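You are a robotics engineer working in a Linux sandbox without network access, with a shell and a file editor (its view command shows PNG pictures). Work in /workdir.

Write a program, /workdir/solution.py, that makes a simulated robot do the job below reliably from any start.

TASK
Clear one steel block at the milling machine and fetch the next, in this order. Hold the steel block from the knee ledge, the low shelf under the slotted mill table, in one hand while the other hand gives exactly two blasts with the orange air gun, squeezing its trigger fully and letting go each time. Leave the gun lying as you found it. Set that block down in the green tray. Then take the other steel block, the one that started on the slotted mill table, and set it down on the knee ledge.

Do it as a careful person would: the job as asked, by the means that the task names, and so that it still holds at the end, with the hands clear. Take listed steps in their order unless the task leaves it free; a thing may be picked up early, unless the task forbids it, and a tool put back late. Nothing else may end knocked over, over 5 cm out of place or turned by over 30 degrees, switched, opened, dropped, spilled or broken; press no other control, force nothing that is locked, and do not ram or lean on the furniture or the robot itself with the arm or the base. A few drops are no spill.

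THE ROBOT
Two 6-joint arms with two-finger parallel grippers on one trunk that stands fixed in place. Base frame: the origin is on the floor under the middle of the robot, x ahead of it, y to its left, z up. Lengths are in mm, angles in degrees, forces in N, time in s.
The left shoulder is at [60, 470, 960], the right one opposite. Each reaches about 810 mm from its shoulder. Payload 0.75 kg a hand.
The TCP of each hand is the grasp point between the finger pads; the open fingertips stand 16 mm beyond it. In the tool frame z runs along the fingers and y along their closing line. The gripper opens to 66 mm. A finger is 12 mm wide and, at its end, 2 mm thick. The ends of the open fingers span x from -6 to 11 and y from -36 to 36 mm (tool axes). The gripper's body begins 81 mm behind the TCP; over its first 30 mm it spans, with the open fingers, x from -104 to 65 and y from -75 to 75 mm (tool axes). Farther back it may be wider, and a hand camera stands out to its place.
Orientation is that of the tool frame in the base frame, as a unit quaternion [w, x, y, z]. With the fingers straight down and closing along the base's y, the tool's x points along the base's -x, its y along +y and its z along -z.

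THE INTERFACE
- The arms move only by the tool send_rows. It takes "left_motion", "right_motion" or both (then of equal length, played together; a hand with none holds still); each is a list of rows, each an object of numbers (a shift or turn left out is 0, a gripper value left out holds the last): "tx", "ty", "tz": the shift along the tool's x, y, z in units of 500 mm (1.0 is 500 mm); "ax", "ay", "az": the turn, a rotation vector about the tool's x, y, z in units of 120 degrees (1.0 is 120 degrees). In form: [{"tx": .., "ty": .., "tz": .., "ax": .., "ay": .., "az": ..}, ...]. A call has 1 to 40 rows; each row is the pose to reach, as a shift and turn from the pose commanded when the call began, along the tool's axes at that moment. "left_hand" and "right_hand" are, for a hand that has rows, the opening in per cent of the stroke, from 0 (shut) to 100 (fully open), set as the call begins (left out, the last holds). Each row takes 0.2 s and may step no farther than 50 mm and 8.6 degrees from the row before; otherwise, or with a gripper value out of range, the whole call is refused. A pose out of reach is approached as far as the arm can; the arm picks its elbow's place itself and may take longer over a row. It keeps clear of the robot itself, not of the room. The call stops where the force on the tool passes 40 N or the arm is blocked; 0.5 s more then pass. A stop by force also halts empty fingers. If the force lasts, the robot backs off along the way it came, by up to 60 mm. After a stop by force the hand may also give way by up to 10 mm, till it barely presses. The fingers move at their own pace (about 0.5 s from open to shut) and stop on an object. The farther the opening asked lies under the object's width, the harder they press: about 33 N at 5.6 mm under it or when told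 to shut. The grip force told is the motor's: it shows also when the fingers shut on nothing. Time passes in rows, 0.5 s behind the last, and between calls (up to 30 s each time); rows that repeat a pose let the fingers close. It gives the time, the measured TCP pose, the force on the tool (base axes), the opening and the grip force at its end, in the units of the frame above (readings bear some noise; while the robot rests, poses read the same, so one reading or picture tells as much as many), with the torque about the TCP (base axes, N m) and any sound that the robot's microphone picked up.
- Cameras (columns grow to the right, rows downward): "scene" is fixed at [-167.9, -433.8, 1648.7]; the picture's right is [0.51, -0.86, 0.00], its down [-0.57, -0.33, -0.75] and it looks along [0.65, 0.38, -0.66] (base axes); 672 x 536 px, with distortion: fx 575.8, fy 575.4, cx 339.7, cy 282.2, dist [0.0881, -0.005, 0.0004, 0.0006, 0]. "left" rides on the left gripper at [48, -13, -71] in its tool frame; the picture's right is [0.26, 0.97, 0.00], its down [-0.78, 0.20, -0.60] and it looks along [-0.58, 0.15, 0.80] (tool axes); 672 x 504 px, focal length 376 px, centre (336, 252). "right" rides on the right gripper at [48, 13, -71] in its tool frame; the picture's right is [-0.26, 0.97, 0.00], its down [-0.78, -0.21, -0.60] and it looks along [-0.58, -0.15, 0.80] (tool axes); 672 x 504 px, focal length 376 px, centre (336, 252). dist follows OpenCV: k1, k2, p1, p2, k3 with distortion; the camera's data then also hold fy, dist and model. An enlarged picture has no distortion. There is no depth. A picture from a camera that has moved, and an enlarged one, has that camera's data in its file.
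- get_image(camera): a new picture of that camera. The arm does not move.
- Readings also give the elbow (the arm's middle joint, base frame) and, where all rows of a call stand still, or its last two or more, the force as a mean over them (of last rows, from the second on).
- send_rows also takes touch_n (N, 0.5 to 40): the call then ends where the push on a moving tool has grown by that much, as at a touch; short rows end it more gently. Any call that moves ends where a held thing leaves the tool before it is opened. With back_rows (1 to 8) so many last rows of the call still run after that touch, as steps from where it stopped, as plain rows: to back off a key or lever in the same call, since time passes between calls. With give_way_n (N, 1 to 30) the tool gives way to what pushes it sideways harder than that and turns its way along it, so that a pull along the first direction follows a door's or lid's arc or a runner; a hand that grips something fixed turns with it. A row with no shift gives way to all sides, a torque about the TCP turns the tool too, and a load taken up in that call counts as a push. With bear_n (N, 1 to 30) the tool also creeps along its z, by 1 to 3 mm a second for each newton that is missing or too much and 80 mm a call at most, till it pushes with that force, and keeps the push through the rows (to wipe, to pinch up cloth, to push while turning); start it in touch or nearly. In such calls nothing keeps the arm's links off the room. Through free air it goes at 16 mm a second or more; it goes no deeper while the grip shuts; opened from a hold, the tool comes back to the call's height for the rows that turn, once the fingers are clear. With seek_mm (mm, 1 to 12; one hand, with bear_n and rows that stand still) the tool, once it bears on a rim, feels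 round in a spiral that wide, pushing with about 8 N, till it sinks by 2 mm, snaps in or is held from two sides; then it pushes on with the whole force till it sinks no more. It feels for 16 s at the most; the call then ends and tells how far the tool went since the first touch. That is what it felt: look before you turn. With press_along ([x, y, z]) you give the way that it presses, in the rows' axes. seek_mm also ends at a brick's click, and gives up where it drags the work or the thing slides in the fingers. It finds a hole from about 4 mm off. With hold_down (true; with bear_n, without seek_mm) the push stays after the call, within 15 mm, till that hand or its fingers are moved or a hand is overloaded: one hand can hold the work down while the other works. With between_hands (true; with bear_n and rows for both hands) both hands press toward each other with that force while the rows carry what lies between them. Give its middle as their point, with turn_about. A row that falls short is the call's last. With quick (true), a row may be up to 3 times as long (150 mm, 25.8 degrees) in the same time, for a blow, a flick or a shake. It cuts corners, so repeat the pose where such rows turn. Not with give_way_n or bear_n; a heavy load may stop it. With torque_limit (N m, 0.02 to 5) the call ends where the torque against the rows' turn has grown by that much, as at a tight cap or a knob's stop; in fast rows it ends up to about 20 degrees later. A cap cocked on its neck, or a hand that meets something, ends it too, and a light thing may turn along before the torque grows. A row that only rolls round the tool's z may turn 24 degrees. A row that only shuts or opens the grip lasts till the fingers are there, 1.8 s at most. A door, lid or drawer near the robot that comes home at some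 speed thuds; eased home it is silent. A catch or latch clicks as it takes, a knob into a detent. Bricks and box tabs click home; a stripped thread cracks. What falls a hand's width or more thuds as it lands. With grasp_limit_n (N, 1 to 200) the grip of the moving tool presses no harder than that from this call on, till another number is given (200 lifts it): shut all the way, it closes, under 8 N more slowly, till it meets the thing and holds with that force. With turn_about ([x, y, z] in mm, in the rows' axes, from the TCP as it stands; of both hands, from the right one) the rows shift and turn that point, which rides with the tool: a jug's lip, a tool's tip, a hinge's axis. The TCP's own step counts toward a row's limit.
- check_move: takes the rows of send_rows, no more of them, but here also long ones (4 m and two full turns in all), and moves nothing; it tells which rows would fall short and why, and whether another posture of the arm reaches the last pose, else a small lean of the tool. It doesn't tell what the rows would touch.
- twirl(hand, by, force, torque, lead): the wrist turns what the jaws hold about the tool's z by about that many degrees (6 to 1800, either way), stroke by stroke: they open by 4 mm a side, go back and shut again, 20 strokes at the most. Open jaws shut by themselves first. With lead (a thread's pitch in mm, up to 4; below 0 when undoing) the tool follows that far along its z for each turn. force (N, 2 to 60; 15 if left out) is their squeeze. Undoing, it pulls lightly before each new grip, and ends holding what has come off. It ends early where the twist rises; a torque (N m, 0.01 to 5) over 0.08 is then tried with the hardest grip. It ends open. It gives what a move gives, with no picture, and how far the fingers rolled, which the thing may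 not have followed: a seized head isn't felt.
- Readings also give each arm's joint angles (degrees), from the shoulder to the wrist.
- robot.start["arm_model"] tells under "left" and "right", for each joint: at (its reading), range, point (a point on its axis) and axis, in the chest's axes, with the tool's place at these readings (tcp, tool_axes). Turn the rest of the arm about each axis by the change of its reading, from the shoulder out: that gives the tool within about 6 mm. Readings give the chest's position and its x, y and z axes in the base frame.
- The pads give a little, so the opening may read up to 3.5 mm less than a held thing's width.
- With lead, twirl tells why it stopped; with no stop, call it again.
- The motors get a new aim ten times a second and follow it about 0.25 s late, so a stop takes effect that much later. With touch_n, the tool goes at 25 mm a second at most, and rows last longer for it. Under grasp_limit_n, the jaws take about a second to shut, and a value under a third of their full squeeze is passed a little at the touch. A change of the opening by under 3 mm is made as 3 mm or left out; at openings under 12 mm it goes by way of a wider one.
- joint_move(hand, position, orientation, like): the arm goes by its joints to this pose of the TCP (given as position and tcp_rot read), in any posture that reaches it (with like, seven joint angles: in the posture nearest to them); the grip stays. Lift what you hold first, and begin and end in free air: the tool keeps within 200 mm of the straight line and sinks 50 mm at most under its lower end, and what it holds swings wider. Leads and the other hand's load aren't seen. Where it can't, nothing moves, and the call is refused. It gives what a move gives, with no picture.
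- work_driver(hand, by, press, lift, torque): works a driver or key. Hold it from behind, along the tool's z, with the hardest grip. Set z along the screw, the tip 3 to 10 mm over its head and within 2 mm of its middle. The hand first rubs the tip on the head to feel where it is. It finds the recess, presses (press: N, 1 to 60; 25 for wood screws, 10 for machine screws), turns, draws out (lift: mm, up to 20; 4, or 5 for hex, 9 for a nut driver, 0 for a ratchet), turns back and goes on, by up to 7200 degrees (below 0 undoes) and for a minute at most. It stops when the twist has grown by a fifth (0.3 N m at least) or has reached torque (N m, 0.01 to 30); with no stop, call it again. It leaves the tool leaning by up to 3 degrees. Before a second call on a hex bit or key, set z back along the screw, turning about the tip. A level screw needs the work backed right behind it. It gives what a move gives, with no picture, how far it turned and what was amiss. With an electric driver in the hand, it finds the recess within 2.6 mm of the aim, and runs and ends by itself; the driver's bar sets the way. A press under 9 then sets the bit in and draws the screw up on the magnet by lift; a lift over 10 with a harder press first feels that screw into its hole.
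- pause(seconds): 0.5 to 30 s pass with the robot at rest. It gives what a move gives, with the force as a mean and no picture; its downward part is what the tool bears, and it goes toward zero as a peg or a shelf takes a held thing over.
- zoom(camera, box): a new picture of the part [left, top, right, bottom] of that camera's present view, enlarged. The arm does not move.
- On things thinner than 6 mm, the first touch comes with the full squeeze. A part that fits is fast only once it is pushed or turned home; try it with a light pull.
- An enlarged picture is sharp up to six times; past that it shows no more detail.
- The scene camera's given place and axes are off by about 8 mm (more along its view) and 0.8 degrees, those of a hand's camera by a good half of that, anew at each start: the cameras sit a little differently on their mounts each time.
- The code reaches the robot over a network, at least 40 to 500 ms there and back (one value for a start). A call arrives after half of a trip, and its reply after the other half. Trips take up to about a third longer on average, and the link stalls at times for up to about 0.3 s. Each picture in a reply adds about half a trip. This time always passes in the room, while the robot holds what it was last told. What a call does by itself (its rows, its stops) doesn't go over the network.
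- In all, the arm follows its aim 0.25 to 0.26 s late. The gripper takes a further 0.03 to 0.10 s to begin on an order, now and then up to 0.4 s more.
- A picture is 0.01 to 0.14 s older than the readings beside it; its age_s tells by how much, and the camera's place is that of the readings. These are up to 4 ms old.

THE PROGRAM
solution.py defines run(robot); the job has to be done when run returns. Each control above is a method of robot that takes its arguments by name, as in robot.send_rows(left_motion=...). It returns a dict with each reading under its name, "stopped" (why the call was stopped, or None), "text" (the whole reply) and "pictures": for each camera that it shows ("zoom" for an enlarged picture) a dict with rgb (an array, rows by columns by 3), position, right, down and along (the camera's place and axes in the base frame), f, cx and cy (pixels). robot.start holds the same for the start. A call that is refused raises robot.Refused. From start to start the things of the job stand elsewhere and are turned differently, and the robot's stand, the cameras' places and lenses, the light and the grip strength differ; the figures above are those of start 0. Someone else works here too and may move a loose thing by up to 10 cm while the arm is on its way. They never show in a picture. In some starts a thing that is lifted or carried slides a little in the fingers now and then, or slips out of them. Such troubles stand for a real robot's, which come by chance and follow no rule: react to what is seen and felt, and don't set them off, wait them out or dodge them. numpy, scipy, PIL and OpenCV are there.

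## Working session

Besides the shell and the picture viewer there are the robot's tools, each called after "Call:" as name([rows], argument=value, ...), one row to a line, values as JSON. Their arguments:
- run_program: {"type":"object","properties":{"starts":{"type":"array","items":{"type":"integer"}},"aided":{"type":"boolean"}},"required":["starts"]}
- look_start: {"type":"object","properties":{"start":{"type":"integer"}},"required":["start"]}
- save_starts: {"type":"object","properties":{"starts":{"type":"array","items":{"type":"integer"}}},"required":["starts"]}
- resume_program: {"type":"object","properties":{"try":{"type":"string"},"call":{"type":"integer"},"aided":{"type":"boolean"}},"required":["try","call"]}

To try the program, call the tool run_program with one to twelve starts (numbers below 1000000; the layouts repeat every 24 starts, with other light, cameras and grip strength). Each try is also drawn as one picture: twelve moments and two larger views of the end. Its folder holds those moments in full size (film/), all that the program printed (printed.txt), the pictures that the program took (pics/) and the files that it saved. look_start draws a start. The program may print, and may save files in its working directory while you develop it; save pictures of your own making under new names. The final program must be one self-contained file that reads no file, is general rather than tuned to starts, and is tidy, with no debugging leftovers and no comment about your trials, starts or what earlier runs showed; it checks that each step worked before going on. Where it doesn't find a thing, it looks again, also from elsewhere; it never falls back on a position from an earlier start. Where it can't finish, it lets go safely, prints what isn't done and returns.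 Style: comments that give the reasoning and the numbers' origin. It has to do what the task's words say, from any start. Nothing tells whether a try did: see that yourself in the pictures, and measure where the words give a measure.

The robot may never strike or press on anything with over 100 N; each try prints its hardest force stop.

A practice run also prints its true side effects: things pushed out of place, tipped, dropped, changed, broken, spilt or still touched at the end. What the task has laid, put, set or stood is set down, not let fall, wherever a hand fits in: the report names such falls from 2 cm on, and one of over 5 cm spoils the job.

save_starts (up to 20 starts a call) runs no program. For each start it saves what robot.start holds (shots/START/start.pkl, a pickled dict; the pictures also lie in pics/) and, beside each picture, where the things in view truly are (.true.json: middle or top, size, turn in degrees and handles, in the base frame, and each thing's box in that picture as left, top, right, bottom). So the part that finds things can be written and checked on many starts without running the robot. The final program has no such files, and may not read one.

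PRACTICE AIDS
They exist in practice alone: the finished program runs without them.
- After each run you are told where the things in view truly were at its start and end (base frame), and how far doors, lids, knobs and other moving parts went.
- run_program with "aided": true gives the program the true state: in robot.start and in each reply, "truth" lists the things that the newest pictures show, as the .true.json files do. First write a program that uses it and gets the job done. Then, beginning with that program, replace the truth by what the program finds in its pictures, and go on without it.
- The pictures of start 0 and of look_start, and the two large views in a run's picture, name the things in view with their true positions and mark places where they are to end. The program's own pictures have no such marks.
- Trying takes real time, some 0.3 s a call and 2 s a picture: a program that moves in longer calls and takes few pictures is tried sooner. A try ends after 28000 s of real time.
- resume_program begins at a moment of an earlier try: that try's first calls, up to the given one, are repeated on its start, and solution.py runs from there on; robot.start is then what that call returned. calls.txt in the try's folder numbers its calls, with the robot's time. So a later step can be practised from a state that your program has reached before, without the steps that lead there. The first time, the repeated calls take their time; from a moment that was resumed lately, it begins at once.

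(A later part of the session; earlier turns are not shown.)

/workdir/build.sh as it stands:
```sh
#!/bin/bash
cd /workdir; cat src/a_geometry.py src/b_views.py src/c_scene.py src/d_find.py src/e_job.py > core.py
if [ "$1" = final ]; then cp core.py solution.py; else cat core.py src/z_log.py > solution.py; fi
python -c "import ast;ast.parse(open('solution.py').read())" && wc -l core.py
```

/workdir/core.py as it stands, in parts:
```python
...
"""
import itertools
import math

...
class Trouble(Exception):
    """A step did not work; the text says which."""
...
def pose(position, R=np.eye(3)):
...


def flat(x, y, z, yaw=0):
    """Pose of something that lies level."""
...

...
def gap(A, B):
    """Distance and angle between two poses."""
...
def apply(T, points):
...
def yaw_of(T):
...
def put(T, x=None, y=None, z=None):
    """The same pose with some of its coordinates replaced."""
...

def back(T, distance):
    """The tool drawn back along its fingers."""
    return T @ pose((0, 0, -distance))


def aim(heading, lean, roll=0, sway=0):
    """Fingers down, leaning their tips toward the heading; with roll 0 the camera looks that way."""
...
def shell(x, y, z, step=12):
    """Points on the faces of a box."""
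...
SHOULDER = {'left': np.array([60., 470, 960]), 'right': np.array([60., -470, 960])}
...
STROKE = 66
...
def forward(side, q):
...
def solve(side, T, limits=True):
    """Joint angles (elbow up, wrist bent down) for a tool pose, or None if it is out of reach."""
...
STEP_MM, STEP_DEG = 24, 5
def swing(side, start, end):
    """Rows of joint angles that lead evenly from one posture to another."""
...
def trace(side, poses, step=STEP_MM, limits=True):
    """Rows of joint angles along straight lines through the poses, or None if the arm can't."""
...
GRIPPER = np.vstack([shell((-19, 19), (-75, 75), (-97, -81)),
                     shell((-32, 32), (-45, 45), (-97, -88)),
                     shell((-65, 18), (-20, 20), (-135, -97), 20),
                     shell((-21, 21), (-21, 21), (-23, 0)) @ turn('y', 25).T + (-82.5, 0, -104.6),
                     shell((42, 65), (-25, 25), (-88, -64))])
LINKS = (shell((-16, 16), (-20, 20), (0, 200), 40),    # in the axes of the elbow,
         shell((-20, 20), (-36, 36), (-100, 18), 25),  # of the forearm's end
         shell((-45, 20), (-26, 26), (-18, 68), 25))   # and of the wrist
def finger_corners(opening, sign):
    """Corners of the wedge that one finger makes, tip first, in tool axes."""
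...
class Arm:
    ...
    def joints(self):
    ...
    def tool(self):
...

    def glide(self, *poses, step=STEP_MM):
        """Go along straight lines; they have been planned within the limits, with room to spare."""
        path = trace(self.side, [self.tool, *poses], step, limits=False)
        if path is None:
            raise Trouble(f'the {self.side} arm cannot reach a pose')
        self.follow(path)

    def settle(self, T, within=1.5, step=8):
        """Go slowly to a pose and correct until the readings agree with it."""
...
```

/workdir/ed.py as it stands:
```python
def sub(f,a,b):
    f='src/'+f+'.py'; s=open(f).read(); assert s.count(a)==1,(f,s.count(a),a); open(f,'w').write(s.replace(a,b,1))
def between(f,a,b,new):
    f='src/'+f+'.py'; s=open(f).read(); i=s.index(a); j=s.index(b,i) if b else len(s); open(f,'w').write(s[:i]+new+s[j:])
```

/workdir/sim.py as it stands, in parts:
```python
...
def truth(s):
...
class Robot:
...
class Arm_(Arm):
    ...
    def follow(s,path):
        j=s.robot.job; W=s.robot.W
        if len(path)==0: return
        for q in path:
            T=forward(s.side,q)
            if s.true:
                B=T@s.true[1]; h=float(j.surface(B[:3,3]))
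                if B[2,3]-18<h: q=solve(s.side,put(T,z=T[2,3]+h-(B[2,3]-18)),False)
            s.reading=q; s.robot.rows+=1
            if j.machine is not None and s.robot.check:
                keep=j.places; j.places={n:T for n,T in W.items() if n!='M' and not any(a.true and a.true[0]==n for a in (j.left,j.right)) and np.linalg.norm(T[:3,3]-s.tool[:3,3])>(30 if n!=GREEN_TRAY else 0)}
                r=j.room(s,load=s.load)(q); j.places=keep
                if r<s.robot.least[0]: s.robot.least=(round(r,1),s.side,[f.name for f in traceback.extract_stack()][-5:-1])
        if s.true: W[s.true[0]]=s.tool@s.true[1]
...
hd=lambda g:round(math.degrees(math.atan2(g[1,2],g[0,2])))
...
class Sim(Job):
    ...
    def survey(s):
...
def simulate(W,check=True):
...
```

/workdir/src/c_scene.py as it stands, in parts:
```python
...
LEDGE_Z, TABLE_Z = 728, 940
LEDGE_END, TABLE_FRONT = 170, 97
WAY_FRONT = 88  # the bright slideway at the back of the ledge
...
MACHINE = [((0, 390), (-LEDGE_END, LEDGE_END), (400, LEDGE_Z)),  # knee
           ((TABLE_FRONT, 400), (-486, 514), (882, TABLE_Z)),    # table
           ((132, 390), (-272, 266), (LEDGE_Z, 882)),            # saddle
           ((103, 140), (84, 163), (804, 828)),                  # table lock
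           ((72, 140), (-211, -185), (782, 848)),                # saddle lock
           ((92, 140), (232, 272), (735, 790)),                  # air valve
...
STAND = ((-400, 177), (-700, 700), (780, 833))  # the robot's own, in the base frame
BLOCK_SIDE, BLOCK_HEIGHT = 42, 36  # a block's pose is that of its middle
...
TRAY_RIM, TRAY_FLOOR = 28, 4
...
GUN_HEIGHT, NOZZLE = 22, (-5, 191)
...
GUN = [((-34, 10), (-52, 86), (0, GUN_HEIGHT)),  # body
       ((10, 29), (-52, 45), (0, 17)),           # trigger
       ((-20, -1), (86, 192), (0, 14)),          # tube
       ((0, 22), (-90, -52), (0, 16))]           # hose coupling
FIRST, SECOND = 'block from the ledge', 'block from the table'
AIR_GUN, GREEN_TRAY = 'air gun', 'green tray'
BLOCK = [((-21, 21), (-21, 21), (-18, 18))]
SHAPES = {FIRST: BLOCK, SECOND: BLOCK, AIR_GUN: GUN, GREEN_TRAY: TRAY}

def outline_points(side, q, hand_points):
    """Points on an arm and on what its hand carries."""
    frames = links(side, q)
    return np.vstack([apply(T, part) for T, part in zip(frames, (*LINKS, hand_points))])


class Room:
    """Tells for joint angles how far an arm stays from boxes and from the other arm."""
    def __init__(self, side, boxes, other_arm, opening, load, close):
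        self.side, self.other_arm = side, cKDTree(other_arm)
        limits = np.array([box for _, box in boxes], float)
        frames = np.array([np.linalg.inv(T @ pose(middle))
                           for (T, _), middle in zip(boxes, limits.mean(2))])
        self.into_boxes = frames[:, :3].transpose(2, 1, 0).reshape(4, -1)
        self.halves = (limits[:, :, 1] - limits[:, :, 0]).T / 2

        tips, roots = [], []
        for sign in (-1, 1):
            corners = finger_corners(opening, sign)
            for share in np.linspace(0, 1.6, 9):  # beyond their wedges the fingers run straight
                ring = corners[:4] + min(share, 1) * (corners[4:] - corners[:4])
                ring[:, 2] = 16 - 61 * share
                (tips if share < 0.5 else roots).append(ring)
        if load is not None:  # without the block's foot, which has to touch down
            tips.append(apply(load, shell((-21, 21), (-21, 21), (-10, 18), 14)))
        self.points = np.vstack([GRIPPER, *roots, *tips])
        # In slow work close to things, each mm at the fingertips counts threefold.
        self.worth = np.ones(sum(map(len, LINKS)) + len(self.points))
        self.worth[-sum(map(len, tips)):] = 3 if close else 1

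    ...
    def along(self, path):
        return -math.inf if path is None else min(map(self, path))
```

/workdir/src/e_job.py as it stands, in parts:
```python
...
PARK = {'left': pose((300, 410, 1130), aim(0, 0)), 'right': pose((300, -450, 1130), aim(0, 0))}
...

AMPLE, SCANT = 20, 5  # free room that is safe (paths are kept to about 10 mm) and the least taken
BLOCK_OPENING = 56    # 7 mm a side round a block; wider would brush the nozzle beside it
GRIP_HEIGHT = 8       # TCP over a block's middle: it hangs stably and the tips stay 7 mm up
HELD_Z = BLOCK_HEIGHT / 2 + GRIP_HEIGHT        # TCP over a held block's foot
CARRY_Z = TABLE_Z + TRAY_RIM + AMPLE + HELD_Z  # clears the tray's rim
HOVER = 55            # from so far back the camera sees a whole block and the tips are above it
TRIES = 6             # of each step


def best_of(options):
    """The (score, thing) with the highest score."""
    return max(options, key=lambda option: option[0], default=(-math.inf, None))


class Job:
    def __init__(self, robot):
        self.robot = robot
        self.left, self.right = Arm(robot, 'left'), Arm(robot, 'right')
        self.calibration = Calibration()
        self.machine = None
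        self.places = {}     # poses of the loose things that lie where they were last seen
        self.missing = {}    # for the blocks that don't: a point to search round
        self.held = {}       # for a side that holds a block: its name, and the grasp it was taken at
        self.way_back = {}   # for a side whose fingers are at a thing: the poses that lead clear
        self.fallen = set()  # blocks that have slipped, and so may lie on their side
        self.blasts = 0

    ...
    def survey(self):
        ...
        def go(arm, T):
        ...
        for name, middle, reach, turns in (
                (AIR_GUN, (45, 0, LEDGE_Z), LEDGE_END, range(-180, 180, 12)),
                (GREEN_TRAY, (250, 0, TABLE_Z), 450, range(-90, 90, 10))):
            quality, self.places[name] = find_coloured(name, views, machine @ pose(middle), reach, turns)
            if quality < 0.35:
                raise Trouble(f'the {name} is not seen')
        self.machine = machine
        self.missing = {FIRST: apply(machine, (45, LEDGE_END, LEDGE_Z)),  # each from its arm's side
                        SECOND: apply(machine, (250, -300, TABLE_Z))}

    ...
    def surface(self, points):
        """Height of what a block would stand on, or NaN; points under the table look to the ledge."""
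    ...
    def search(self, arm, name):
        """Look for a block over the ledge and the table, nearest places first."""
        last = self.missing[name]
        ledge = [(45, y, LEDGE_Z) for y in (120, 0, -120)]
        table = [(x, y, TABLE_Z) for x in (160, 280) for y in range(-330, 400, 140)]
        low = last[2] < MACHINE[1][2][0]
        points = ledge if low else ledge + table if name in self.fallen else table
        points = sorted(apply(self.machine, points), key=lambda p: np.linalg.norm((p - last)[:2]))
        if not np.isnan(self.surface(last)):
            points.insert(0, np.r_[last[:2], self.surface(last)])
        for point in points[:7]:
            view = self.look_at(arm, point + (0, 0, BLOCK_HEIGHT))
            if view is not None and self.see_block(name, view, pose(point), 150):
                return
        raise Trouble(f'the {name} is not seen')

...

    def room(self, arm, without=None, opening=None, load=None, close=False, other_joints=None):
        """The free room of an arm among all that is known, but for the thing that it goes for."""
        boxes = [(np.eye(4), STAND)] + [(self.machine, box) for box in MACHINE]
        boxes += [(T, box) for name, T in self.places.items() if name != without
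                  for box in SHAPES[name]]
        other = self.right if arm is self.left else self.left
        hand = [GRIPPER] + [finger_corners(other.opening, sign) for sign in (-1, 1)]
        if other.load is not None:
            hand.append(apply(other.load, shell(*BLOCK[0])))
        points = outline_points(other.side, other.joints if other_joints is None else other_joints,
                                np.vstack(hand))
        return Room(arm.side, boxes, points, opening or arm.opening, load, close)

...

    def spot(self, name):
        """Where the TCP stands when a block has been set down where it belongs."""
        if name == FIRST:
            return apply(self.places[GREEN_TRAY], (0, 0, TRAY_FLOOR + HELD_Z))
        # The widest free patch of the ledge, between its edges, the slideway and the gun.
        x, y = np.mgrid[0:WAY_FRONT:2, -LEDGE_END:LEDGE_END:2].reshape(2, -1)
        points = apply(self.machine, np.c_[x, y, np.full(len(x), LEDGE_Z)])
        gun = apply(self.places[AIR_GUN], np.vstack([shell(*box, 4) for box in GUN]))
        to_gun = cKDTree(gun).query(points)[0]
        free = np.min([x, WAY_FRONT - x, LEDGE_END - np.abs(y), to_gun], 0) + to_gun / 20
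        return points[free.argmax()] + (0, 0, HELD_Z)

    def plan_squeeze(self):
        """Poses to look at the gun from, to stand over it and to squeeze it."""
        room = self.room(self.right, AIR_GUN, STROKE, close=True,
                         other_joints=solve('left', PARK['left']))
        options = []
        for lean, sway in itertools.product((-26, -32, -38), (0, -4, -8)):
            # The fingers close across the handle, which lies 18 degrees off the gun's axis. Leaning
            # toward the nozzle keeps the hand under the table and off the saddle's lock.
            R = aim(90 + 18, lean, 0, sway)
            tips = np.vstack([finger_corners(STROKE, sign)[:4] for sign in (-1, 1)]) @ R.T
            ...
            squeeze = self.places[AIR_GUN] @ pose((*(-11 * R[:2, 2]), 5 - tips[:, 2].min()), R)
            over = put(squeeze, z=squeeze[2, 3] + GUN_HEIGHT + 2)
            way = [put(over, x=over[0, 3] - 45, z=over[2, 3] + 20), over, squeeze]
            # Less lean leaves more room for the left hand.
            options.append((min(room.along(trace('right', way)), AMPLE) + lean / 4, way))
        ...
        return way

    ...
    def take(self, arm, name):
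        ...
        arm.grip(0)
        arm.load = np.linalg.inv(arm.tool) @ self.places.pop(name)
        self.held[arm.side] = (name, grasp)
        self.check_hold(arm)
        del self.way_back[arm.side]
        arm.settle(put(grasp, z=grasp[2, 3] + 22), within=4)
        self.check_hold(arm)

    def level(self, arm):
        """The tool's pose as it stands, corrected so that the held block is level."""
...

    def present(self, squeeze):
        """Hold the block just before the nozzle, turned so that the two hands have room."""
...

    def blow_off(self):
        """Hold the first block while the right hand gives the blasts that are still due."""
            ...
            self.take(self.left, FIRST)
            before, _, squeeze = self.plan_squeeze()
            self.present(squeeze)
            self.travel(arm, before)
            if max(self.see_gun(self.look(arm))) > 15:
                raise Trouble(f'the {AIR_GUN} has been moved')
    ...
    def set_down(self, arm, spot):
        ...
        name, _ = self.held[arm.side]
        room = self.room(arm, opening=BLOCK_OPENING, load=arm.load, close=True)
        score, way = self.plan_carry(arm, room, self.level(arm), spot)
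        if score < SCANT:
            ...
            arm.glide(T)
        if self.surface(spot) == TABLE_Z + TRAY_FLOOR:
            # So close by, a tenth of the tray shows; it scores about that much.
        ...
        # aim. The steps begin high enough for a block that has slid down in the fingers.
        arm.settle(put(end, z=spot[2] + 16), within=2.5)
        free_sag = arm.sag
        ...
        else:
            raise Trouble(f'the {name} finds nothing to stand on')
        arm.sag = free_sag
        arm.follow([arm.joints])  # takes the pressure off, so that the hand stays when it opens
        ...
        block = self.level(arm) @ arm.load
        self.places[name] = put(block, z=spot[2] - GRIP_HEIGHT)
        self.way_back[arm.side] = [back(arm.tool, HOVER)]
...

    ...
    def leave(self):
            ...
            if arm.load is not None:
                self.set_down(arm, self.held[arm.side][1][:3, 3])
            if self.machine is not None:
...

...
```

```bash
cd /workdir && sed -i 's/>(30 if n!=GREEN_TRAY else 0)/>(45 if n!=GREEN_TRAY else 0)/; s/(round(r,1),s.side/(round(float(r),1),s.side/' sim.py && cat > t5.py <<'E'
from sim import *
import sim
def why(room,q):
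    points=outline_points(room.side,q,room.points); local=points@room.into_boxes[:3]+room.into_boxes[3]
    out=np.abs(local.reshape(len(points),3,-1))-room.halves
    d=np.sqrt((np.maximum(out,0)**2).sum(1))+np.minimum(out.max(1),0); d=d*room.worth[:,None]
    i,b=np.unravel_index(d.argmin(),d.shape); n=sum(map(len,LINKS))
    da=room.other_arm.query(points)[0]; k=da.argmin()
    nm=lambda i:('link%d'%np.searchsorted(np.cumsum([len(l) for l in LINKS]),i,'right') if i<n else room.points[i-n].round().astype(int).tolist())
    return f"room {room(q):.0f}: box {int(b-1)} {d.min():.0f} {nm(i)}; arm {da[k]-6:.0f} {nm(k)} q {q.round().astype(int).tolist()}"
def fresh(s):
    W=truth(s); r=Robot(); r.W=W; r.rows=r.looks=0; r.least=(99,); r.check=False; r.set={}; r.grasps={}; j=r.job=Sim(r); j.survey(); return j,W
if __name__=='__main__':
    j,W=fresh(1); block=j.places[SECOND]=W[SECOND]; room=j.room(j.right,SECOND,56,close=True)
    for quarter,lean,roll in itertools.product(range(4),(20,33,45,52),(0,180)):
        g=block@pose((0,0,8),aim(90*quarter,lean,roll)); path=trace('right',[back(g,65),g])
        if path: print(hd(g),lean,roll,why(room,min(path,key=room)))
    j,W=fresh(0); way=j.plan_squeeze(); print([T[:3,3].round() for T in way],hd(way[0]),math.degrees(math.acos(-way[0][2,2])))
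    target=apply(j.machine,(50,144,728+26+28))
    for lean in (20,27,33,39,45):
        for heading in range(-50,21,10):
            T=pose(target,aim(heading,lean,180)); q=solve('left',T)
            if q is None: continue
            j.left.reading=q; j.left.load=np.linalg.inv(T)@flat(*(target-[0,0,8]),heading); j.left.opening=42
            alone=j.room(j.left,load=j.left.load,close=True)(q)
            room=j.room(j.right,AIR_GUN,66)
            print(lean,heading,'alone',round(alone),'q5',round(q[4]),[round(room.other_arm.query(outline_points('right',solve('right',P),room.points))[0].min()-6) for P in way])
E
python t5.py
```

```text
5 20 0 room -4: box 14 -4 [-19, 75, -97]; arm 633 [19, 75, -97] q [17, 33, 54, -4, 73, 13]
5 33 0 room 6: box 14 6 [-19, 75, -97]; arm 629 [19, 75, -97] q [18, 22, 77, -9, 49, 17]
5 33 180 room 6: box 14 6 [19, -75, -97]; arm 629 [-19, -75, -97] q [18, 22, 77, -9, 49, -163]
5 45 0 room 14: box 9 14 [-7, 34, 4]; arm 638 link2 q [19, 23, 87, -21, 27, 29]
5 45 180 room 12: box 9 12 [12, -34, 4]; arm 638 link2 q [19, 23, 87, -21, 27, -151]
5 52 0 room 13: box 1 14 [65, -25, -64]; arm 631 link2 q [19, 22, 93, -39, 18, 46]
5 52 180 room 5: box 1 5 [-102, -21, -96]; arm 631 link2 q [19, 22, 93, -39, 18, -134]
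[array([ 358., -156.,  792.]), array([ 403., -156.,  772.]), array([ 403., -156.,  748.])] -72 37.99999999999999
20 -40 alone 7 q5 30 [32, 30, 17]
20 -30 alone 8 q5 33 [27, 19, 7]
20 -20 alone 8 q5 36 [21, 11, -3]
20 -10 alone 10 q5 40 [13, 5, -2]
20 0 alone 14 q5 45 [5, 3, -2]
20 10 alone 10 q5 50 [-1, 2, -3]
20 20 alone 8 q5 55 [3, -1, -3]
27 -40 alone 13 q5 20 [35, 38, 27]
27 -30 alone 14 q5 23 [28, 30, 18]
27 -20 alone 17 q5 29 [20, 19, 7]
27 -10 alone 20 q5 35 [11, 9, -4]
27 0 alone 23 q5 41 [7, 2, 0]
27 10 alone 20 q5 48 [2, 4, -3]
27 20 alone 17 q5 55 [-4, -1, -3]
33 -40 alone 6 q5 11 [39, 42, 33]
33 -30 alone 13 q5 18 [29, 38, 26]
33 -20 alone 20 q5 25 [20, 28, 15]
33 -10 alone 26 q5 32 [9, 16, 3]
33 0 alone 29 q5 40 [1, 4, 0]
33 10 alone 26 q5 48 [-3, 4, -3]
33 20 alone 23 q5 56 [-1, -1, -2]
39 -30 alone 11 q5 16 [31, 43, 32]
39 -20 alone 19 q5 24 [20, 36, 23]
39 -10 alone 27 q5 32 [8, 25, 13]
39 0 alone 36 q5 41 [-3, 12, 2]
39 10 alone 34 q5 49 [-1, 3, -3]
39 20 alone 30 q5 58 [-2, -2, -2]
45 -40 alone 9 q5 14 [46, 42, 39]
45 -30 alone 15 q5 20 [33, 44, 39]
45 -20 alone 22 q5 27 [21, 41, 31]
45 -10 alone 30 q5 35 [8, 29, 21]
45 0 alone 38 q5 43 [-3, 14, 7]
45 10 alone 43 q5 51 [-3, 1, -3]
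45 20 alone 39 q5 60 [-2, -2, -1]
```

```bash
cd /workdir && cat > t6.py <<'E'
from t5 import *
j,W=fresh(0); room=j.room(j.right); q=solve('right',j.plan_squeeze()[0])
print(len(room.points)+sum(map(len,LINKS)),room.halves.shape)
import timeit
for f in ('room(q)','outline_points("right",q,room.points)','forward("right",q)','solve("right",PARK["right"])','swing("right",q,j.right.joints)','trace("right",[PARK["right"],put(PARK["right"],y=-100)])','gap(PARK["left"],PARK["right"])'):
    print(f,round(timeit.timeit(f,globals=globals(),number=100)*10,3),'ms')
E
OMP_NUM_THREADS=1 python t6.py
```

```text
694 (3, 27)
room(q) 0.449 ms
outline_points("right",q,room.points) 0.044 ms
forward("right",q) 0.026 ms
solve("right",PARK["right"]) 0.024 ms
swing("right",q,j.right.joints) 2.812 ms
trace("right",[PARK["right"],put(PARK["right"],y=-100)]) 0.599 ms
gap(PARK["left"],PARK["right"]) 0.044 ms
```

```bash
cd /workdir && cp -r src my/src_v1 && python - <<'E'
from ed import *
sub('a_geometry',"import itertools\n","import heapq\nimport itertools\n")
sub('a_geometry','''def back(T, distance):''','''def raised(T, height):
    return pose((0, 0, height)) @ T


def back(T, distance):''')
sub('c_scene','''def outline_points(''','''AMPLE, SCANT = 20, 5  # free room that is safe (paths are kept to about 10 mm) and the least taken


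def outline_points(''')
sub('c_scene','''        return -math.inf if path is None else min(map(self, path))
''','''        return -math.inf if path is None else min(map(self, path))

    def route(self, start, goal, by_ways, straight):
        """Cost and legs of the best way between two poses, past any of the by-ways, or None.

        The legs are straight lines, which keep a load level, or else swings of the joints. This
        is an A* search that works a leg out only once it has become the most promising.
        """
        stops = [(T, solve(self.side, T, limits=False)) for T in (start, goal)]
        least = min(SCANT, *(self(q) - 1 for _, q in stops))
        stops += [(T, q) for T, q in ((T, solve(self.side, T)) for T in by_ways)
                  if q is not None and self(q) > 2 * SCANT]
        spots = np.array([np.r_[T[:3, 3] / STEP_MM, q / STEP_DEG] for T, q in stops])
        rows = np.abs(spots[:, None] - spots).max(2) + 3  # a halt takes as long as three rows
        queue, reached = [(0, 0, 0, 0, [])], {}
        while queue:
            bound, cost, there, here, legs = heapq.heappop(queue)
            if there in reached:
                continue
            if legs is None:
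                (A, a), (B, b) = stops[here], stops[there]
                leg = trace(self.side, [A, B]) if straight else swing(self.side, a, b)
                rooms = np.array([self(q) for q in leg] if leg else [-math.inf])
                if rooms.min() >= least:
                    # A row with just ample room costs as much as eight rows of detour.
                    more = 8 * (np.maximum(2 - rooms / AMPLE, 0) ** 3).sum()
                    heapq.heappush(queue, (bound + more, cost + more, there, here, reached[here] + [leg]))
            elif there == 1:
                return cost, legs
            else:
                reached[there] = legs
                for onward, more in enumerate(rows[there]):
                    heapq.heappush(queue, (cost + more + rows[onward, 1], cost + more, onward, there, None))
        return None
''')
sub('a_geometry','''    def glide(self, *poses, step=STEP_MM):''','''    def go(self, legs):
        """Follow the legs of a way. Their last rows are short, since a fast arm coasts on."""
        for leg in legs:
            before = ([self.joints] + leg)[-2]
            self.follow(leg[:-1] + [leg[-1] + share * (before - leg[-1]) for share in (0.5, 0.2, 0)])

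    def glide(self, *poses, step=STEP_MM):''')
between('e_job','AMPLE, SCANT = 20','def best_of','''BLOCK_OPENING = 56  # 7 mm a side round a block; wider would brush the nozzle beside it
GRIP_HEIGHT = 8     # TCP over a block's middle: it hangs stably and the tips stay 7 mm up
LIFT = GUN_HEIGHT   # a block goes straight up or down by so much, to be clear of the gun
HOVER = 55          # from so far back the camera sees a whole block and the tips are above it
TRIES = 6           # of each step


''')
between('e_job','    def room(self, arm','    def spot(self','''    def room(self, arm, without=None, opening=None, load=None, close=False, others=None):
        """The free room of an arm among all that is known, but for the thing that it goes for.

        The other arm counts as it stands, or else at all of the poses given.
        """
        boxes = [(np.eye(4), STAND)] + [(self.machine, box) for box in MACHINE]
        boxes += [(T, box) for name, T in self.places.items() if name != without
                  for box in SHAPES[name]]
        other = self.right if arm is self.left else self.left
        hand = [GRIPPER] + [finger_corners(other.opening, sign) for sign in (-1, 1)]
        if other.load is not None:
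            hand.append(apply(other.load, shell(*BLOCK[0])))
        points = [outline_points(other.side, solve(other.side, T, limits=False), np.vstack(hand))
                  for T in others or [other.tool]]
        return Room(arm.side, boxes, np.vstack(points), opening or arm.opening, load, close)

    def by_ways(self, arm, *ends):
        """Poses that lead from each end toward the robot, upward and to the arm's own side."""
        front, outward = self.machine[0, 3], np.sign(SHOULDER[arm.side][1])
        for T in ends:
            x, y, z = T[:3, 3]
            # Just inside the table's edge, clear of the spindle; then two lines before that edge.
            xs = [x, x - 45] + [lane for lane in front + np.array([125, 35, 0]) if lane < x - 10]
            # Just under the table; clear of the tray's rim; and clear of the clamps.
            zs = [z, z + 30] + [level for level in (830, 1020, 1080) if level > z + 40]
            yield from (put(T, *point) for point in itertools.product(xs, (y, y + 80 * outward), zs))

    def travel(self, arm, T):
        """Move an empty hand to a pose."""
        by_ways = [PARK[arm.side], *self.by_ways(arm, arm.tool, T)]
        way = solve(arm.side, T) is not None and self.room(arm).route(arm.tool, T, by_ways, False)
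        if not way:
            raise Trouble(f'no clear way for the {arm.side} arm')
        arm.go(way[1])

    def stances(self, arm, name, load, point, others=None):
        """Scores and tool poses for holding a block level at a point, best first.

        Unless the other hand's poses are given, the block is to be set down there and left.
        """
        room = self.room(arm, name, None if others else BLOCK_OPENING, load, True, others)
        options = []
        for yaw in range(0, 360, 10):
            T = flat(*point, yaw_of(self.machine) + yaw) @ np.linalg.inv(load)
            way = [T, T] if others else [raised(T, LIFT), T, back(T, HOVER)]
            free = room.along(trace(arm.side, way))
            if free > SCANT:  # a block that stands square takes least of the narrow ledge
                options.append((min(free, AMPLE) + free / 20 + (yaw % 90 == 0 and not others), T))
        return sorted(options, key=lambda option: -option[0])

    def plan_carry(self, arm, name, load, start, stances, lift):
        """Score, legs and stance for bringing a block level to a place so far over a stance."""
        room = self.room(arm, name, BLOCK_SIDE, load)
        for score, T in stances[:4]:
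            goal = raised(T, lift)
            way = room.route(start, goal, self.by_ways(arm, start, goal), True)
            if way:
                return score - way[0] / 60, way[1], T
        return -math.inf, None, None

    def plan_grasp(self, arm, name):
        """The grasp with the most room, at the block and at each place where it has to go."""
        block, room = self.places[name], self.room(arm, name, BLOCK_OPENING, close=True)
        squeezing = self.plan_squeeze() if name == FIRST and self.blasts < 2 else None
        options = []
        for quarter, lean, roll in itertools.product(range(4), range(15, 58, 6), (0, 180)):
            grasp = block @ pose((0, 0, GRIP_HEIGHT), aim(90 * quarter, lean, roll))
            load = np.linalg.inv(grasp) @ block
            free = room.along(trace(arm.side, [back(grasp, HOVER + 10), grasp, raised(grasp, LIFT)]))
            if free > SCANT:
                places = [self.stances(arm, name, load, self.spot(name))]
                if squeezing:
                    places.append(self.stances(arm, name, load, self.before_nozzle(), squeezing))
                if all(places):
                    scores = [min(free, AMPLE) + free / 20] + [stances[0][0] for stances in places]
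                    # Rolled over, the camera looks straight down on the block.
                    options.append((min(scores) + np.mean(scores) / 4 + roll / 90, grasp, load, places[0]))
        ranked = []
        for score, grasp, load, stances in sorted(options, key=lambda option: -option[0]):
            carrying, legs, _ = self.plan_carry(arm, name, load, raised(grasp, LIFT), stances, LIFT)
            if legs:
                ranked.append((score + carrying - stances[0][0], grasp))
            if len(ranked) == 3:
                break
        if not ranked:
            raise Trouble(f'no clear grasp for the {name}')
        return best_of(ranked)[1]

''')
between('e_job','    def spot(self','    def plan_squeeze','''    def spot(self, name):
        """Where a block's middle belongs in the end."""
        if name == FIRST:
            return apply(self.places[GREEN_TRAY], (0, 0, TRAY_FLOOR + BLOCK_HEIGHT / 2))
        # The widest free patch of the ledge, between its edges, the slideway and the gun.
        x, y = np.mgrid[0:WAY_FRONT:2, -LEDGE_END:LEDGE_END:2].reshape(2, -1)
        points = apply(self.machine, np.c_[x, y, np.full(len(x), LEDGE_Z)])
        gun = apply(self.places[AIR_GUN], np.vstack([shell(*box, 4) for box in GUN]))
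        to_gun = cKDTree(gun).query(points)[0]
        free = np.min([x, WAY_FRONT - x, LEDGE_END - np.abs(y), to_gun], 0) + to_gun / 20
        return points[free.argmax()] + (0, 0, BLOCK_HEIGHT / 2)

    def before_nozzle(self):
        """Where a block is held to be blown off: a little beyond the nozzle, over the ledge."""
        point = apply(np.linalg.inv(self.machine) @ self.places[AIR_GUN],
                      (NOZZLE[0], NOZZLE[1] + BLOCK_SIDE, LIFT + BLOCK_HEIGHT / 2))
        point[:2] = np.clip(point[:2], (25, 20 - LEDGE_END), (60, LEDGE_END - 20))
        return apply(self.machine, point)

''')
sub('e_job','''        room = self.room(self.right, AIR_GUN, STROKE, close=True,
                         other_joints=solve('left', PARK['left']))
''','''        room = self.room(self.right, AIR_GUN, STROKE, close=True, others=[PARK['left']])
''')
sub('e_job','''            over = put(squeeze, z=squeeze[2, 3] + GUN_HEIGHT + 2)
            way = [put(over, x=over[0, 3] - 45, z=over[2, 3] + 20), over, squeeze]
''','''            over = raised(squeeze, GUN_HEIGHT + 2)
            way = [pose((-40, -20, 20)) @ over, over, squeeze]
''')
sub('e_job','''        arm.load = np.linalg.inv(arm.tool) @ self.places.pop(name)
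        self.held[arm.side] = (name, grasp)
''','''        block = self.places.pop(name)
        arm.load, self.held[arm.side] = np.linalg.inv(arm.tool) @ block, (name, block[:3, 3])
''')
sub('e_job',"arm.settle(put(grasp, z=grasp[2, 3] + 22), within=4)","arm.settle(raised(grasp, LIFT), within=4)")
sub('e_job',"its name, and the grasp it was taken at","its name, and where it stood")
between('e_job','    def present(self','    def blow_off','''    def carry(self, arm, point, others=None):
        """Bring the held block to be held at a point, or over it to be set down; gives the stance."""
        name, _ = self.held[arm.side]
        _, legs, T = self.plan_carry(arm, name, arm.load, self.level(arm),
                                     self.stances(arm, name, arm.load, point, others),
                                     0 if others else LIFT)
        if legs is None:
            raise Trouble(f'no clear way for the {name}')
        arm.go(legs)
        return T

''')
sub('e_job','''            before, _, squeeze = self.plan_squeeze()
            self.present(squeeze)
            self.travel(arm, before)
''','''            way = self.plan_squeeze()
            self.left.settle(self.carry(self.left, self.before_nozzle(), way), within=3)
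            self.travel(arm, way[0])
''')
between('e_job','''        room = self.room(arm, opening=BLOCK_OPENING, load=arm.load, close=True)
        score, way = self.plan_carry''','''        if self.surface(spot) == TABLE_Z + TRAY_FLOOR''','''        end = self.carry(arm, spot)
''')
between('e_job','''        arm.settle(put(end, z=spot[2] + 16)''','''        else:
            raise Trouble(f'the {name} finds''','''        arm.settle(raised(end, 16), within=2.5)
        free_sag = arm.sag
        for T in (raised(end, height) for height in range(12, -13, -4)):
            arm.glide(T)
            if arm.tool[2, 3] - T[2, 3] > 5:
                break
''')
sub('e_job',"put(block, z=spot[2] - GRIP_HEIGHT)","put(block, z=spot[2])")
sub('e_job',"self.held[arm.side][1][:3, 3])","self.held[arm.side][1])")
sub('e_job',"apply(machine, (250, -300, TABLE_Z))","apply(machine, (250, -250, TABLE_Z))")
sub('e_job',"for x in (160, 280) for y in range(-330, 400, 140)","for x in (170, 290) for y in range(-310, 400, 130)")
E
./build.sh; export OMP_NUM_THREADS=1 OPENBLAS_NUM_THREADS=1; time python sim.py
```

```text
1183 core.py
0 ok rows 424 looks 11 cpu 43 least (5.0, 'right', ['persist', 'blow_off', 'settle', 'glide']) grasps [(14, 27, 'F'), (13, 27, 'N')] set [(0, 0), (60, -30)] []
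1 ok rows 431 looks 10 cpu 36 least (4.8, 'right', ['deliver', 'take', 'settle', 'glide']) grasps [(-13, 39, 'F'), (5, 45, 'N')] set [(0, 0), (-30, -30)] []
2 ok rows 457 looks 10 cpu 63 least (5.0, 'right', ['persist', 'blow_off', 'settle', 'glide']) grasps [(-31, 51, 'F'), (15, 33, 'N')] set [(0, 0), (60, -30)] []
3 ok rows 485 looks 10 cpu 40 least (5.0, 'right', ['persist', 'blow_off', 'settle', 'glide']) grasps [(14, 27, 'F'), (8, 33, 'F')] set [(0, 0), (30, 30)] []
4 ok rows 475 looks 10 cpu 46 least (5.0, 'right', ['persist', 'blow_off', 'settle', 'glide']) grasps [(-5, 57, 'F'), (3, 27, 'F')] set [(0, 0), (40, 40)] []
5 ok rows 476 looks 10 cpu 50 least (5.0, 'right', ['persist', 'blow_off', 'settle', 'glide']) grasps [(-16, 45, 'F'), (2, 33, 'F')] set [(0, 0), (40, 40)] []
6 ok rows 475 looks 10 cpu 43 least (5.0, 'right', ['persist', 'blow_off', 'settle', 'glide']) grasps [(-21, 39, 'F'), (9, 27, 'F')] set [(0, 0), (40, 40)] []
7 ok rows 446 looks 10 cpu 44 least (5.0, 'right', ['persist', 'blow_off', 'settle', 'glide']) grasps [(16, 39, 'F'), (35, 39, 'N')] set [(0, 0), (-30, -30)] []
8 ok rows 474 looks 10 cpu 53 least (5.0, 'right', ['persist', 'blow_off', 'settle', 'glide']) grasps [(-2, 39, 'F'), (-43, 33, 'F')] set [(0, 0), (40, 40)] []
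9 ok rows 468 looks 10 cpu 54 least (5.0, 'right', ['persist', 'blow_off', 'settle', 'glide']) grasps [(-3, 45, 'F'), (-31, 33, 'F')] set [(0, 0), (40, 40)] []
10 ok rows 496 looks 12 cpu 54 least (5.0, 'right', ['persist', 'blow_off', 'settle', 'glide']) grasps [(-25, 51, 'F'), (-30, 27, 'F')] set [(0, 0), (40, 40)] []
11 ok rows 429 looks 11 cpu 39 least (5.0, 'right', ['persist', 'blow_off', 'settle', 'glide']) grasps [(14, 27, 'F'), (7, 27, 'N')] set [(0, 0), (60, -30)] []
12 ok rows 486 looks 12 cpu 47 least (5.0, 'right', ['persist', 'blow_off', 'settle', 'glide']) grasps [(-1, 39, 'F'), (-38, 27, 'F')] set [(0, 0), (40, 40)] []
13 ok rows 482 looks 12 cpu 48 least (5.0, 'right', ['persist', 'blow_off', 'settle', 'glide']) grasps [(5, 39, 'F'), (-46, 27, 'F')] set [(0, 0), (40, 40)] []
14 ok rows 462 looks 10 cpu 42 least (5.0, 'right', ['persist', 'blow_off', 'settle', 'glide']) grasps [(4, 45, 'F'), (-76, 21, 'F')] set [(0, 0), (40, 40)] []
15 ok rows 475 looks 10 cpu 57 least (5.0, 'right', ['persist', 'blow_off', 'settle', 'glide']) grasps [(26, 39, 'F'), (-37, 27, 'F')] set [(0, 0), (40, 40)] []
16 ok rows 482 looks 10 cpu 54 least (4.0, 'right', ['deliver', 'take', 'settle', 'glide']) grasps [(10, 39, 'F'), (-15, 39, 'F')] set [(0, 0), (30, 30)] []
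17 ok rows 433 looks 10 cpu 46 least (5.0, 'right', ['persist', 'blow_off', 'settle', 'glide']) grasps [(-23, 51, 'F'), (19, 27, 'N')] set [(0, 0), (60, -30)] []
18 ok rows 488 looks 10 cpu 53 least (5.0, 'right', ['persist', 'blow_off', 'settle', 'glide']) grasps [(17, 39, 'F'), (-19, 45, 'F')] set [(0, 0), (30, 30)] []
19 ok rows 487 looks 11 cpu 43 least (5.0, 'right', ['persist', 'blow_off', 'settle', 'glide']) grasps [(6, 39, 'F'), (-9, 27, 'F')] set [(0, 0), (40, 40)] []
20 ok rows 431 looks 10 cpu 40 least (5.0, 'right', ['persist', 'blow_off', 'settle', 'glide']) grasps [(14, 39, 'F'), (10, 27, 'N')] set [(0, 0), (60, -30)] []
21 ok rows 460 looks 10 cpu 54 least (5.0, 'right', ['persist', 'blow_off', 'settle', 'glide']) grasps [(14, 27, 'F'), (-18, 39, 'F')] set [(0, 0), (30, 30)] []
22 ok rows 429 looks 10 cpu 52 least (5.0, 'right', ['persist', 'blow_off', 'settle', 'glide']) grasps [(11, 39, 'F'), (45, 27, 'N')] set [(0, 0), (60, -30)] []
Still running in the background as job /tmp/bash_jobs.1000/f79361deb000 (pid 2915).
```

```bash
cd /workdir && cat > t6.py <<'E'
from t5 import *
import cProfile,pstats
j,W=fresh(9); j.blasts=2; j.places[AIR_GUN]=pose((0,-4,0))@j.places[AIR_GUN]
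P=j.spot(SECOND); print(apply(np.linalg.inv(j.machine),P))
for lean,roll in ((27,180),(39,180),(45,180),(27,0),(39,0)):
    load=np.linalg.inv(pose((0,0,8),aim(0,lean,roll))); room=j.room(j.right,SECOND,56,load,True)
    for yaw in (-30,-10,0,10,20,40,60,90):
        T=flat(*P,yaw)@np.linalg.inv(load); path=trace('right',[raised(T,22),T,back(T,55)])
        if path: print(lean,roll,yaw,why(room,min(path,key=room)))
pr=cProfile.Profile(); pr.enable(); simulate(truth(9),False); pr.disable()
st=pstats.Stats(pr); 
for (f,l,n),(cc,nc,tt,ct,_) in sorted(st.stats.items(),key=lambda x:-x[1][3])[:22]: print(n,nc,round(ct,1))
E
OMP_NUM_THREADS=1 python t6.py
```

```text
[ 52. 136. 746.]
27 180 10 room 13: box 20 17 [-7, 34, 4]; arm 320 link2 q [64, 63, 48, -27, 55, -113]
27 180 20 room 19: box 3 20 [65, 25, -64]; arm 333 link2 q [63, 60, 54, -25, 48, -123]
27 180 40 room 18: box 3 18 [65, 25, -64]; arm 355 link2 q [60, 56, 62, -15, 37, -150]
27 180 90 room -16: box 1 -16 [19, 63, -97]; arm 379 [65, -25, -88] q [51, 50, 66, 24, 46, 127]
39 180 10 room 15: box 20 15 [-7, 34, 4]; arm 331 link2 q [67, 61, 58, -46, 48, -96]
39 180 20 room 19: box 20 19 [-14, 41, -21]; arm 350 link2 q [65, 57, 65, -47, 38, -101]
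39 180 40 room 15: box 1 40 [65, 25, -64]; arm 380 [19, -75, -97] q [62, 46, 83, -44, 20, -120]
39 180 90 room -5: box 1 -5 link2; arm 405 [65, -25, -88] q [50, 56, 68, 47, 33, 105]
45 180 10 room 15: box 20 15 [-7, 34, 4]; arm 342 link2 q [68, 61, 61, -56, 46, -86]
45 180 20 room 17: box 20 17 [-14, 41, -21]; arm 363 link2 q [67, 57, 69, -61, 36, -88]
45 180 40 room 11: box 20 17 [-14, 28, -21]; arm 394 [65, -25, -88] q [62, 53, 79, -71, 16, -94]
45 180 90 room -3: box 3 -3 [19, 63, -81]; arm 412 [65, -25, -64] q [49, 56, 72, 63, 31, 89]
27 0 10 room -5: box 1 -5 [-106, -21, -106]; arm 320 link2 q [64, 63, 48, -27, 55, 67]
27 0 20 room -6: box 1 -6 [-106, -21, -106]; arm 333 link2 q [63, 60, 54, -25, 48, 57]
27 0 40 room -4: box 1 -4 [-106, -21, -106]; arm 351 [-111, 21, -117] q [60, 56, 62, -15, 37, 30]
27 0 60 room 2: box 1 2 [-19, -75, -97]; arm 333 [-111, 21, -117] q [57, 49, 71, 3, 33, -5]
27 0 90 room -16: box 1 -16 [-19, -75, -97]; arm 333 [-111, 21, -117] q [51, 50, 66, 24, 46, -53]
39 0 10 room 6: box 20 6 [12, -34, 4]; arm 331 link2 q [67, 61, 58, -46, 48, 84]
39 0 20 room 13: box 20 13 [12, -34, 4]; arm 350 link2 q [65, 57, 65, -47, 38, 79]
39 0 40 room 15: box 1 35 [-102, -21, -96]; arm 350 [-111, 21, -117] q [62, 46, 83, -44, 20, 60]
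39 0 60 room 6: box 1 18 [-19, -75, -89]; arm 357 [-111, 21, -117] q [56, 41, 89, 12, 11, -15]
39 0 90 room -5: box 1 -5 link2; arm 361 [-111, 21, -117] q [50, 56, 68, 47, 33, -75]
simulate 1 60.1
work 1 60.1
persist 4 60.1
route 25 57.7
deliver 2 49.9
<lambda> 1 47.3
plan_carry 11 46.0
__call__ 93958 45.3
take 3 44.8
plan_grasp 2 37.6
plan_grasp 2 37.5
<method 'reduce' of 'numpy.ufunc' objects> 1153373 16.9
travel 8 11.8
carry 3 10.5
trace 13486 10.5
set_down 2 10.5
blow_off 1 10.2
<method 'max' of 'numpy.ndarray' objects> 208847 7.6
_amax 208847 7.5
outline_points 94066 6.4
solve 134945 5.8
<method 'sum' of 'numpy.ndarray' objects> 98655 5.4
```

```bash
cd /workdir && python - <<'E'
from ed import *
between('c_scene',"                rooms = np.array([self(q) for q in leg] if leg","                    # A row with just","""                if not leg or self(leg[len(leg) // 2]) < least:  # most legs fail in their middle
                    continue
                rooms = np.array([self(q) for q in leg])
                if rooms.min() >= least:
""")
sub('e_job',"""            if free > SCANT:  # a block that stands square takes least of the narrow ledge
                options.append((min(free, AMPLE) + free / 20 + (yaw % 90 == 0 and not others), T))
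""","""            if free > SCANT:
                options.append((worth(free), T))
""")
sub('e_job',"[min(free, AMPLE) + free / 20] + [st","[worth(free)] + [st")
sub('e_job',"if len(ranked) == 3:","if len(ranked) == 2:")
sub('e_job','''class Job:
''','''def worth(room):
    """A score for free room: what goes beyond ample only decides a tie."""
    return min(room, AMPLE) + min(room, 3 * AMPLE) / 20


class Job:
''')
E
sed -i 's/self.worth/self.weights/g' src/c_scene.py; ./build.sh
cat > sim2.py <<'E'
"""Random displacements of up to 100 mm for one thing."""
from sim import *
def free(W,n,T):
    M=np.linalg.inv(W['M']); P=apply(T,shell((-21,21),(-21,21),(-14,18),4))
    for name in W:
        boxes=MACHINE if name=='M' else SHAPES[name]
        if name==n: continue
        X=apply(np.linalg.inv(W[name]),P)
        if any(((X>np.array(b)[:,0]-2)&(X<np.array(b)[:,1]+2)).all(1).any() for b in boxes): return False
    x,y,z=apply(M,T[:3,3])
    return (18<x<115 and abs(y)<155) if z<900 else (140<x<360 and y>-370)
def case(k):
    rng=np.random.default_rng(k); W=truth(k%24)
    for n in (FIRST,SECOND):
        for _ in range(3000):
            a=rng.uniform(0,7); d=rng.uniform(20,100); T=flat(*(W[n][:3,3]+[d*np.cos(a),d*np.sin(a),0]),rng.uniform(0,90))
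            if free(W,n,T): W[n]=T; break
    return W
def two(k):
    W=case(k); d=[(*apply(np.linalg.inv(W['M']),W[n][:3,3])[:2].round().astype(int).tolist(),round(yaw_of(W[n]))) for n in (FIRST,SECOND)]
    ok,txt,_=simulate(W,False); return f"{k} {d} {'ok' if ok else 'FAIL'} {txt.replace('least (99,) ','')}"
if __name__=='__main__':
    from multiprocessing import Pool
    for l in Pool(2).imap(two,range(int(sys.argv[1]),int(sys.argv[2]))): print(l,flush=True)
E
export OMP_NUM_THREADS=1 OPENBLAS_NUM_THREADS=1; time python sim2.py 0 30
```

```text
1190 core.py
0 [(64, 133, 66), (316, -216, 49)] ok rows 466 looks 10 cpu 35 grasps [(-24, 45, 'F'), (49, 45, 'N')] set [(0, 0), (40, 40)] []
1 [(32, 144, 36), (257, -152, 56)] ok rows 452 looks 10 cpu 40 grasps [(-54, 33, 'N'), (56, 45, 'N')] set [(-60, 30), (-30, -30)] []
2 [(79, 115, 9), (349, -200, 61)] ok rows 475 looks 11 cpu 16 grasps [(9, 45, 'F'), (61, 57, 'N')] set [(0, 0), (30, 30)] []
3 [(18, 153, 59), (279, -189, 57)] ok rows 423 looks 10 cpu 36 grasps [(-31, 27, 'F'), (57, 27, 'N')] set [(-20, -20), (60, -30)] []
4 [(22, 130, 43), (211, -134, 69)] ok rows 506 looks 10 cpu 35 grasps [(-47, 51, 'F'), (-21, 45, 'F')] set [(0, 0), (30, 30)] []
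5 [(33, 152, 4), (260, -269, 21)] ok rows 417 looks 10 cpu 27 grasps [(4, 33, 'F'), (21, 27, 'N')] set [(0, 0), (60, -30)] []
6 [(80, 128, 56), (229, -138, 45)] ok rows 452 looks 10 cpu 41 grasps [(-34, 57, 'F'), (45, 33, 'N')] set [(0, 0), (60, -30)] []
7 [(23, 128, 35), (253, -134, 73)] ok rows 459 looks 10 cpu 37 grasps [(-55, 33, 'N'), (73, 45, 'N')] set [(-60, 30), (-30, -30)] []
8 [(29, 136, 23), (227, -170, 73)] ok rows 495 looks 10 cpu 43 grasps [(23, 33, 'F'), (-17, 39, 'F')] set [(-20, -20), (30, 30)] []
9 [(94, 145, 54), (327, -291, 82)] ok rows 513 looks 10 cpu 36 grasps [(-36, 57, 'F'), (-8, 33, 'F')] set [(0, 0), (40, 40)] []
10 [(28, 132, 9), (176, -269, 4)] ok rows 537 looks 10 cpu 54 grasps [(-81, 45, 'N'), (4, 27, 'F')] set [(-90, 0), (40, 40)] []
11 [(73, 145, 84), (302, -303, 85)] ok rows 476 looks 10 cpu 23 grasps [(-6, 39, 'F'), (-5, 27, 'F')] set [(0, 0), (40, 40)] []
12 [(55, 140, 49), (185, -205, 38)] ok rows 499 looks 10 cpu 40 grasps [(-41, 51, 'F'), (-52, 27, 'F')] set [(0, 0), (40, 40)] []
13 [(104, 48, 3), (157, -137, 65)] FAIL rows 94 looks 1 cpu 1 grasps [] set [] ['no clear grasp for the block from the ledge']
14 [(69, 127, 63), (219, -300, 49)] ok rows 464 looks 10 cpu 29 grasps [(-27, 39, 'F'), (-41, 27, 'F')] set [(-10, -10), (40, 40)] []
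15 [(89, 143, 21), (267, -221, 87)] ok rows 518 looks 10 cpu 30 grasps [(21, 51, 'N'), (-3, 27, 'F')] set [(-60, 30), (40, 40)] []
16 [(99, 129, 63), (272, -194, 86)] FAIL rows 94 looks 1 cpu 1 grasps [] set [] ['no clear grasp for the block from the ledge']
17 [(87, 131, 50), (180, -162, 35)] FAIL rows 94 looks 1 cpu 1 grasps [] set [] ['no clear grasp for the block from the ledge']
18 [(80, 150, 34), (291, -295, 49)] ok rows 518 looks 10 cpu 39 grasps [(34, 51, 'N'), (-41, 33, 'F')] set [(-60, 30), (40, 40)] []
19 [(39, 142, 75), (222, -325, 46)] ok rows 474 looks 11 cpu 23 grasps [(-15, 39, 'F'), (-44, 27, 'F')] set [(0, 0), (40, 40)] []
20 [(90, 121, 67), (275, -203, 20)] ok rows 462 looks 10 cpu 37 grasps [(-23, 51, 'N'), (20, 27, 'N')] set [(-60, 30), (60, -30)] []
21 [(89, 89, 64), (188, -157, 86)] ok rows 503 looks 10 cpu 47 grasps [(-26, 51, 'N'), (-4, 27, 'F')] set [(-60, 30), (40, 40)] []
22 [(20, 138, 19), (259, -211, 9)] ok rows 516 looks 10 cpu 35 grasps [(19, 45, 'N'), (9, 27, 'F')] set [(-90, 0), (40, 40)] []
23 [(83, 76, 12), (259, -283, 77)] ok rows 483 looks 10 cpu 24 grasps [(12, 45, 'F'), (-13, 27, 'F')] set [(0, 0), (40, 40)] []
24 [(69, 135, 67), (352, -340, 37)] FAIL rows 333 looks 8 cpu 30 grasps [(-23, 39, 'F')] set [(0, 0)] ['no clear grasp for the block from the table']
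25 [(76, 128, 9), (260, -159, 7)] FAIL rows 106 looks 1 cpu 1 grasps [] set [] ['no clear grasp for the block from the ledge']
26 [(38, 132, 6), (326, -322, 50)] ok rows 537 looks 10 cpu 46 grasps [(-84, 45, 'N'), (-40, 45, 'F')] set [(-90, 0), (30, 30)] []
27 [(78, 142, 26), (332, -222, 27)] ok rows 453 looks 11 cpu 29 grasps [(26, 39, 'F'), (27, 39, 'N')] set [(0, 0), (10, 10)] []
28 [(86, 132, 13), (179, -184, 54)] ok rows 504 looks 10 cpu 35 grasps [(13, 51, 'N'), (-36, 33, 'F')] set [(-60, 30), (40, 40)] []
29 [(80, 123, 59), (197, -221, 79)] ok rows 485 looks 10 cpu 36 grasps [(-31, 57, 'F'), (-11, 27, 'F')] set [(0, 0), (40, 40)] []
real	7m40.229s
user	15m2.937s
sys	0m0.156s
```

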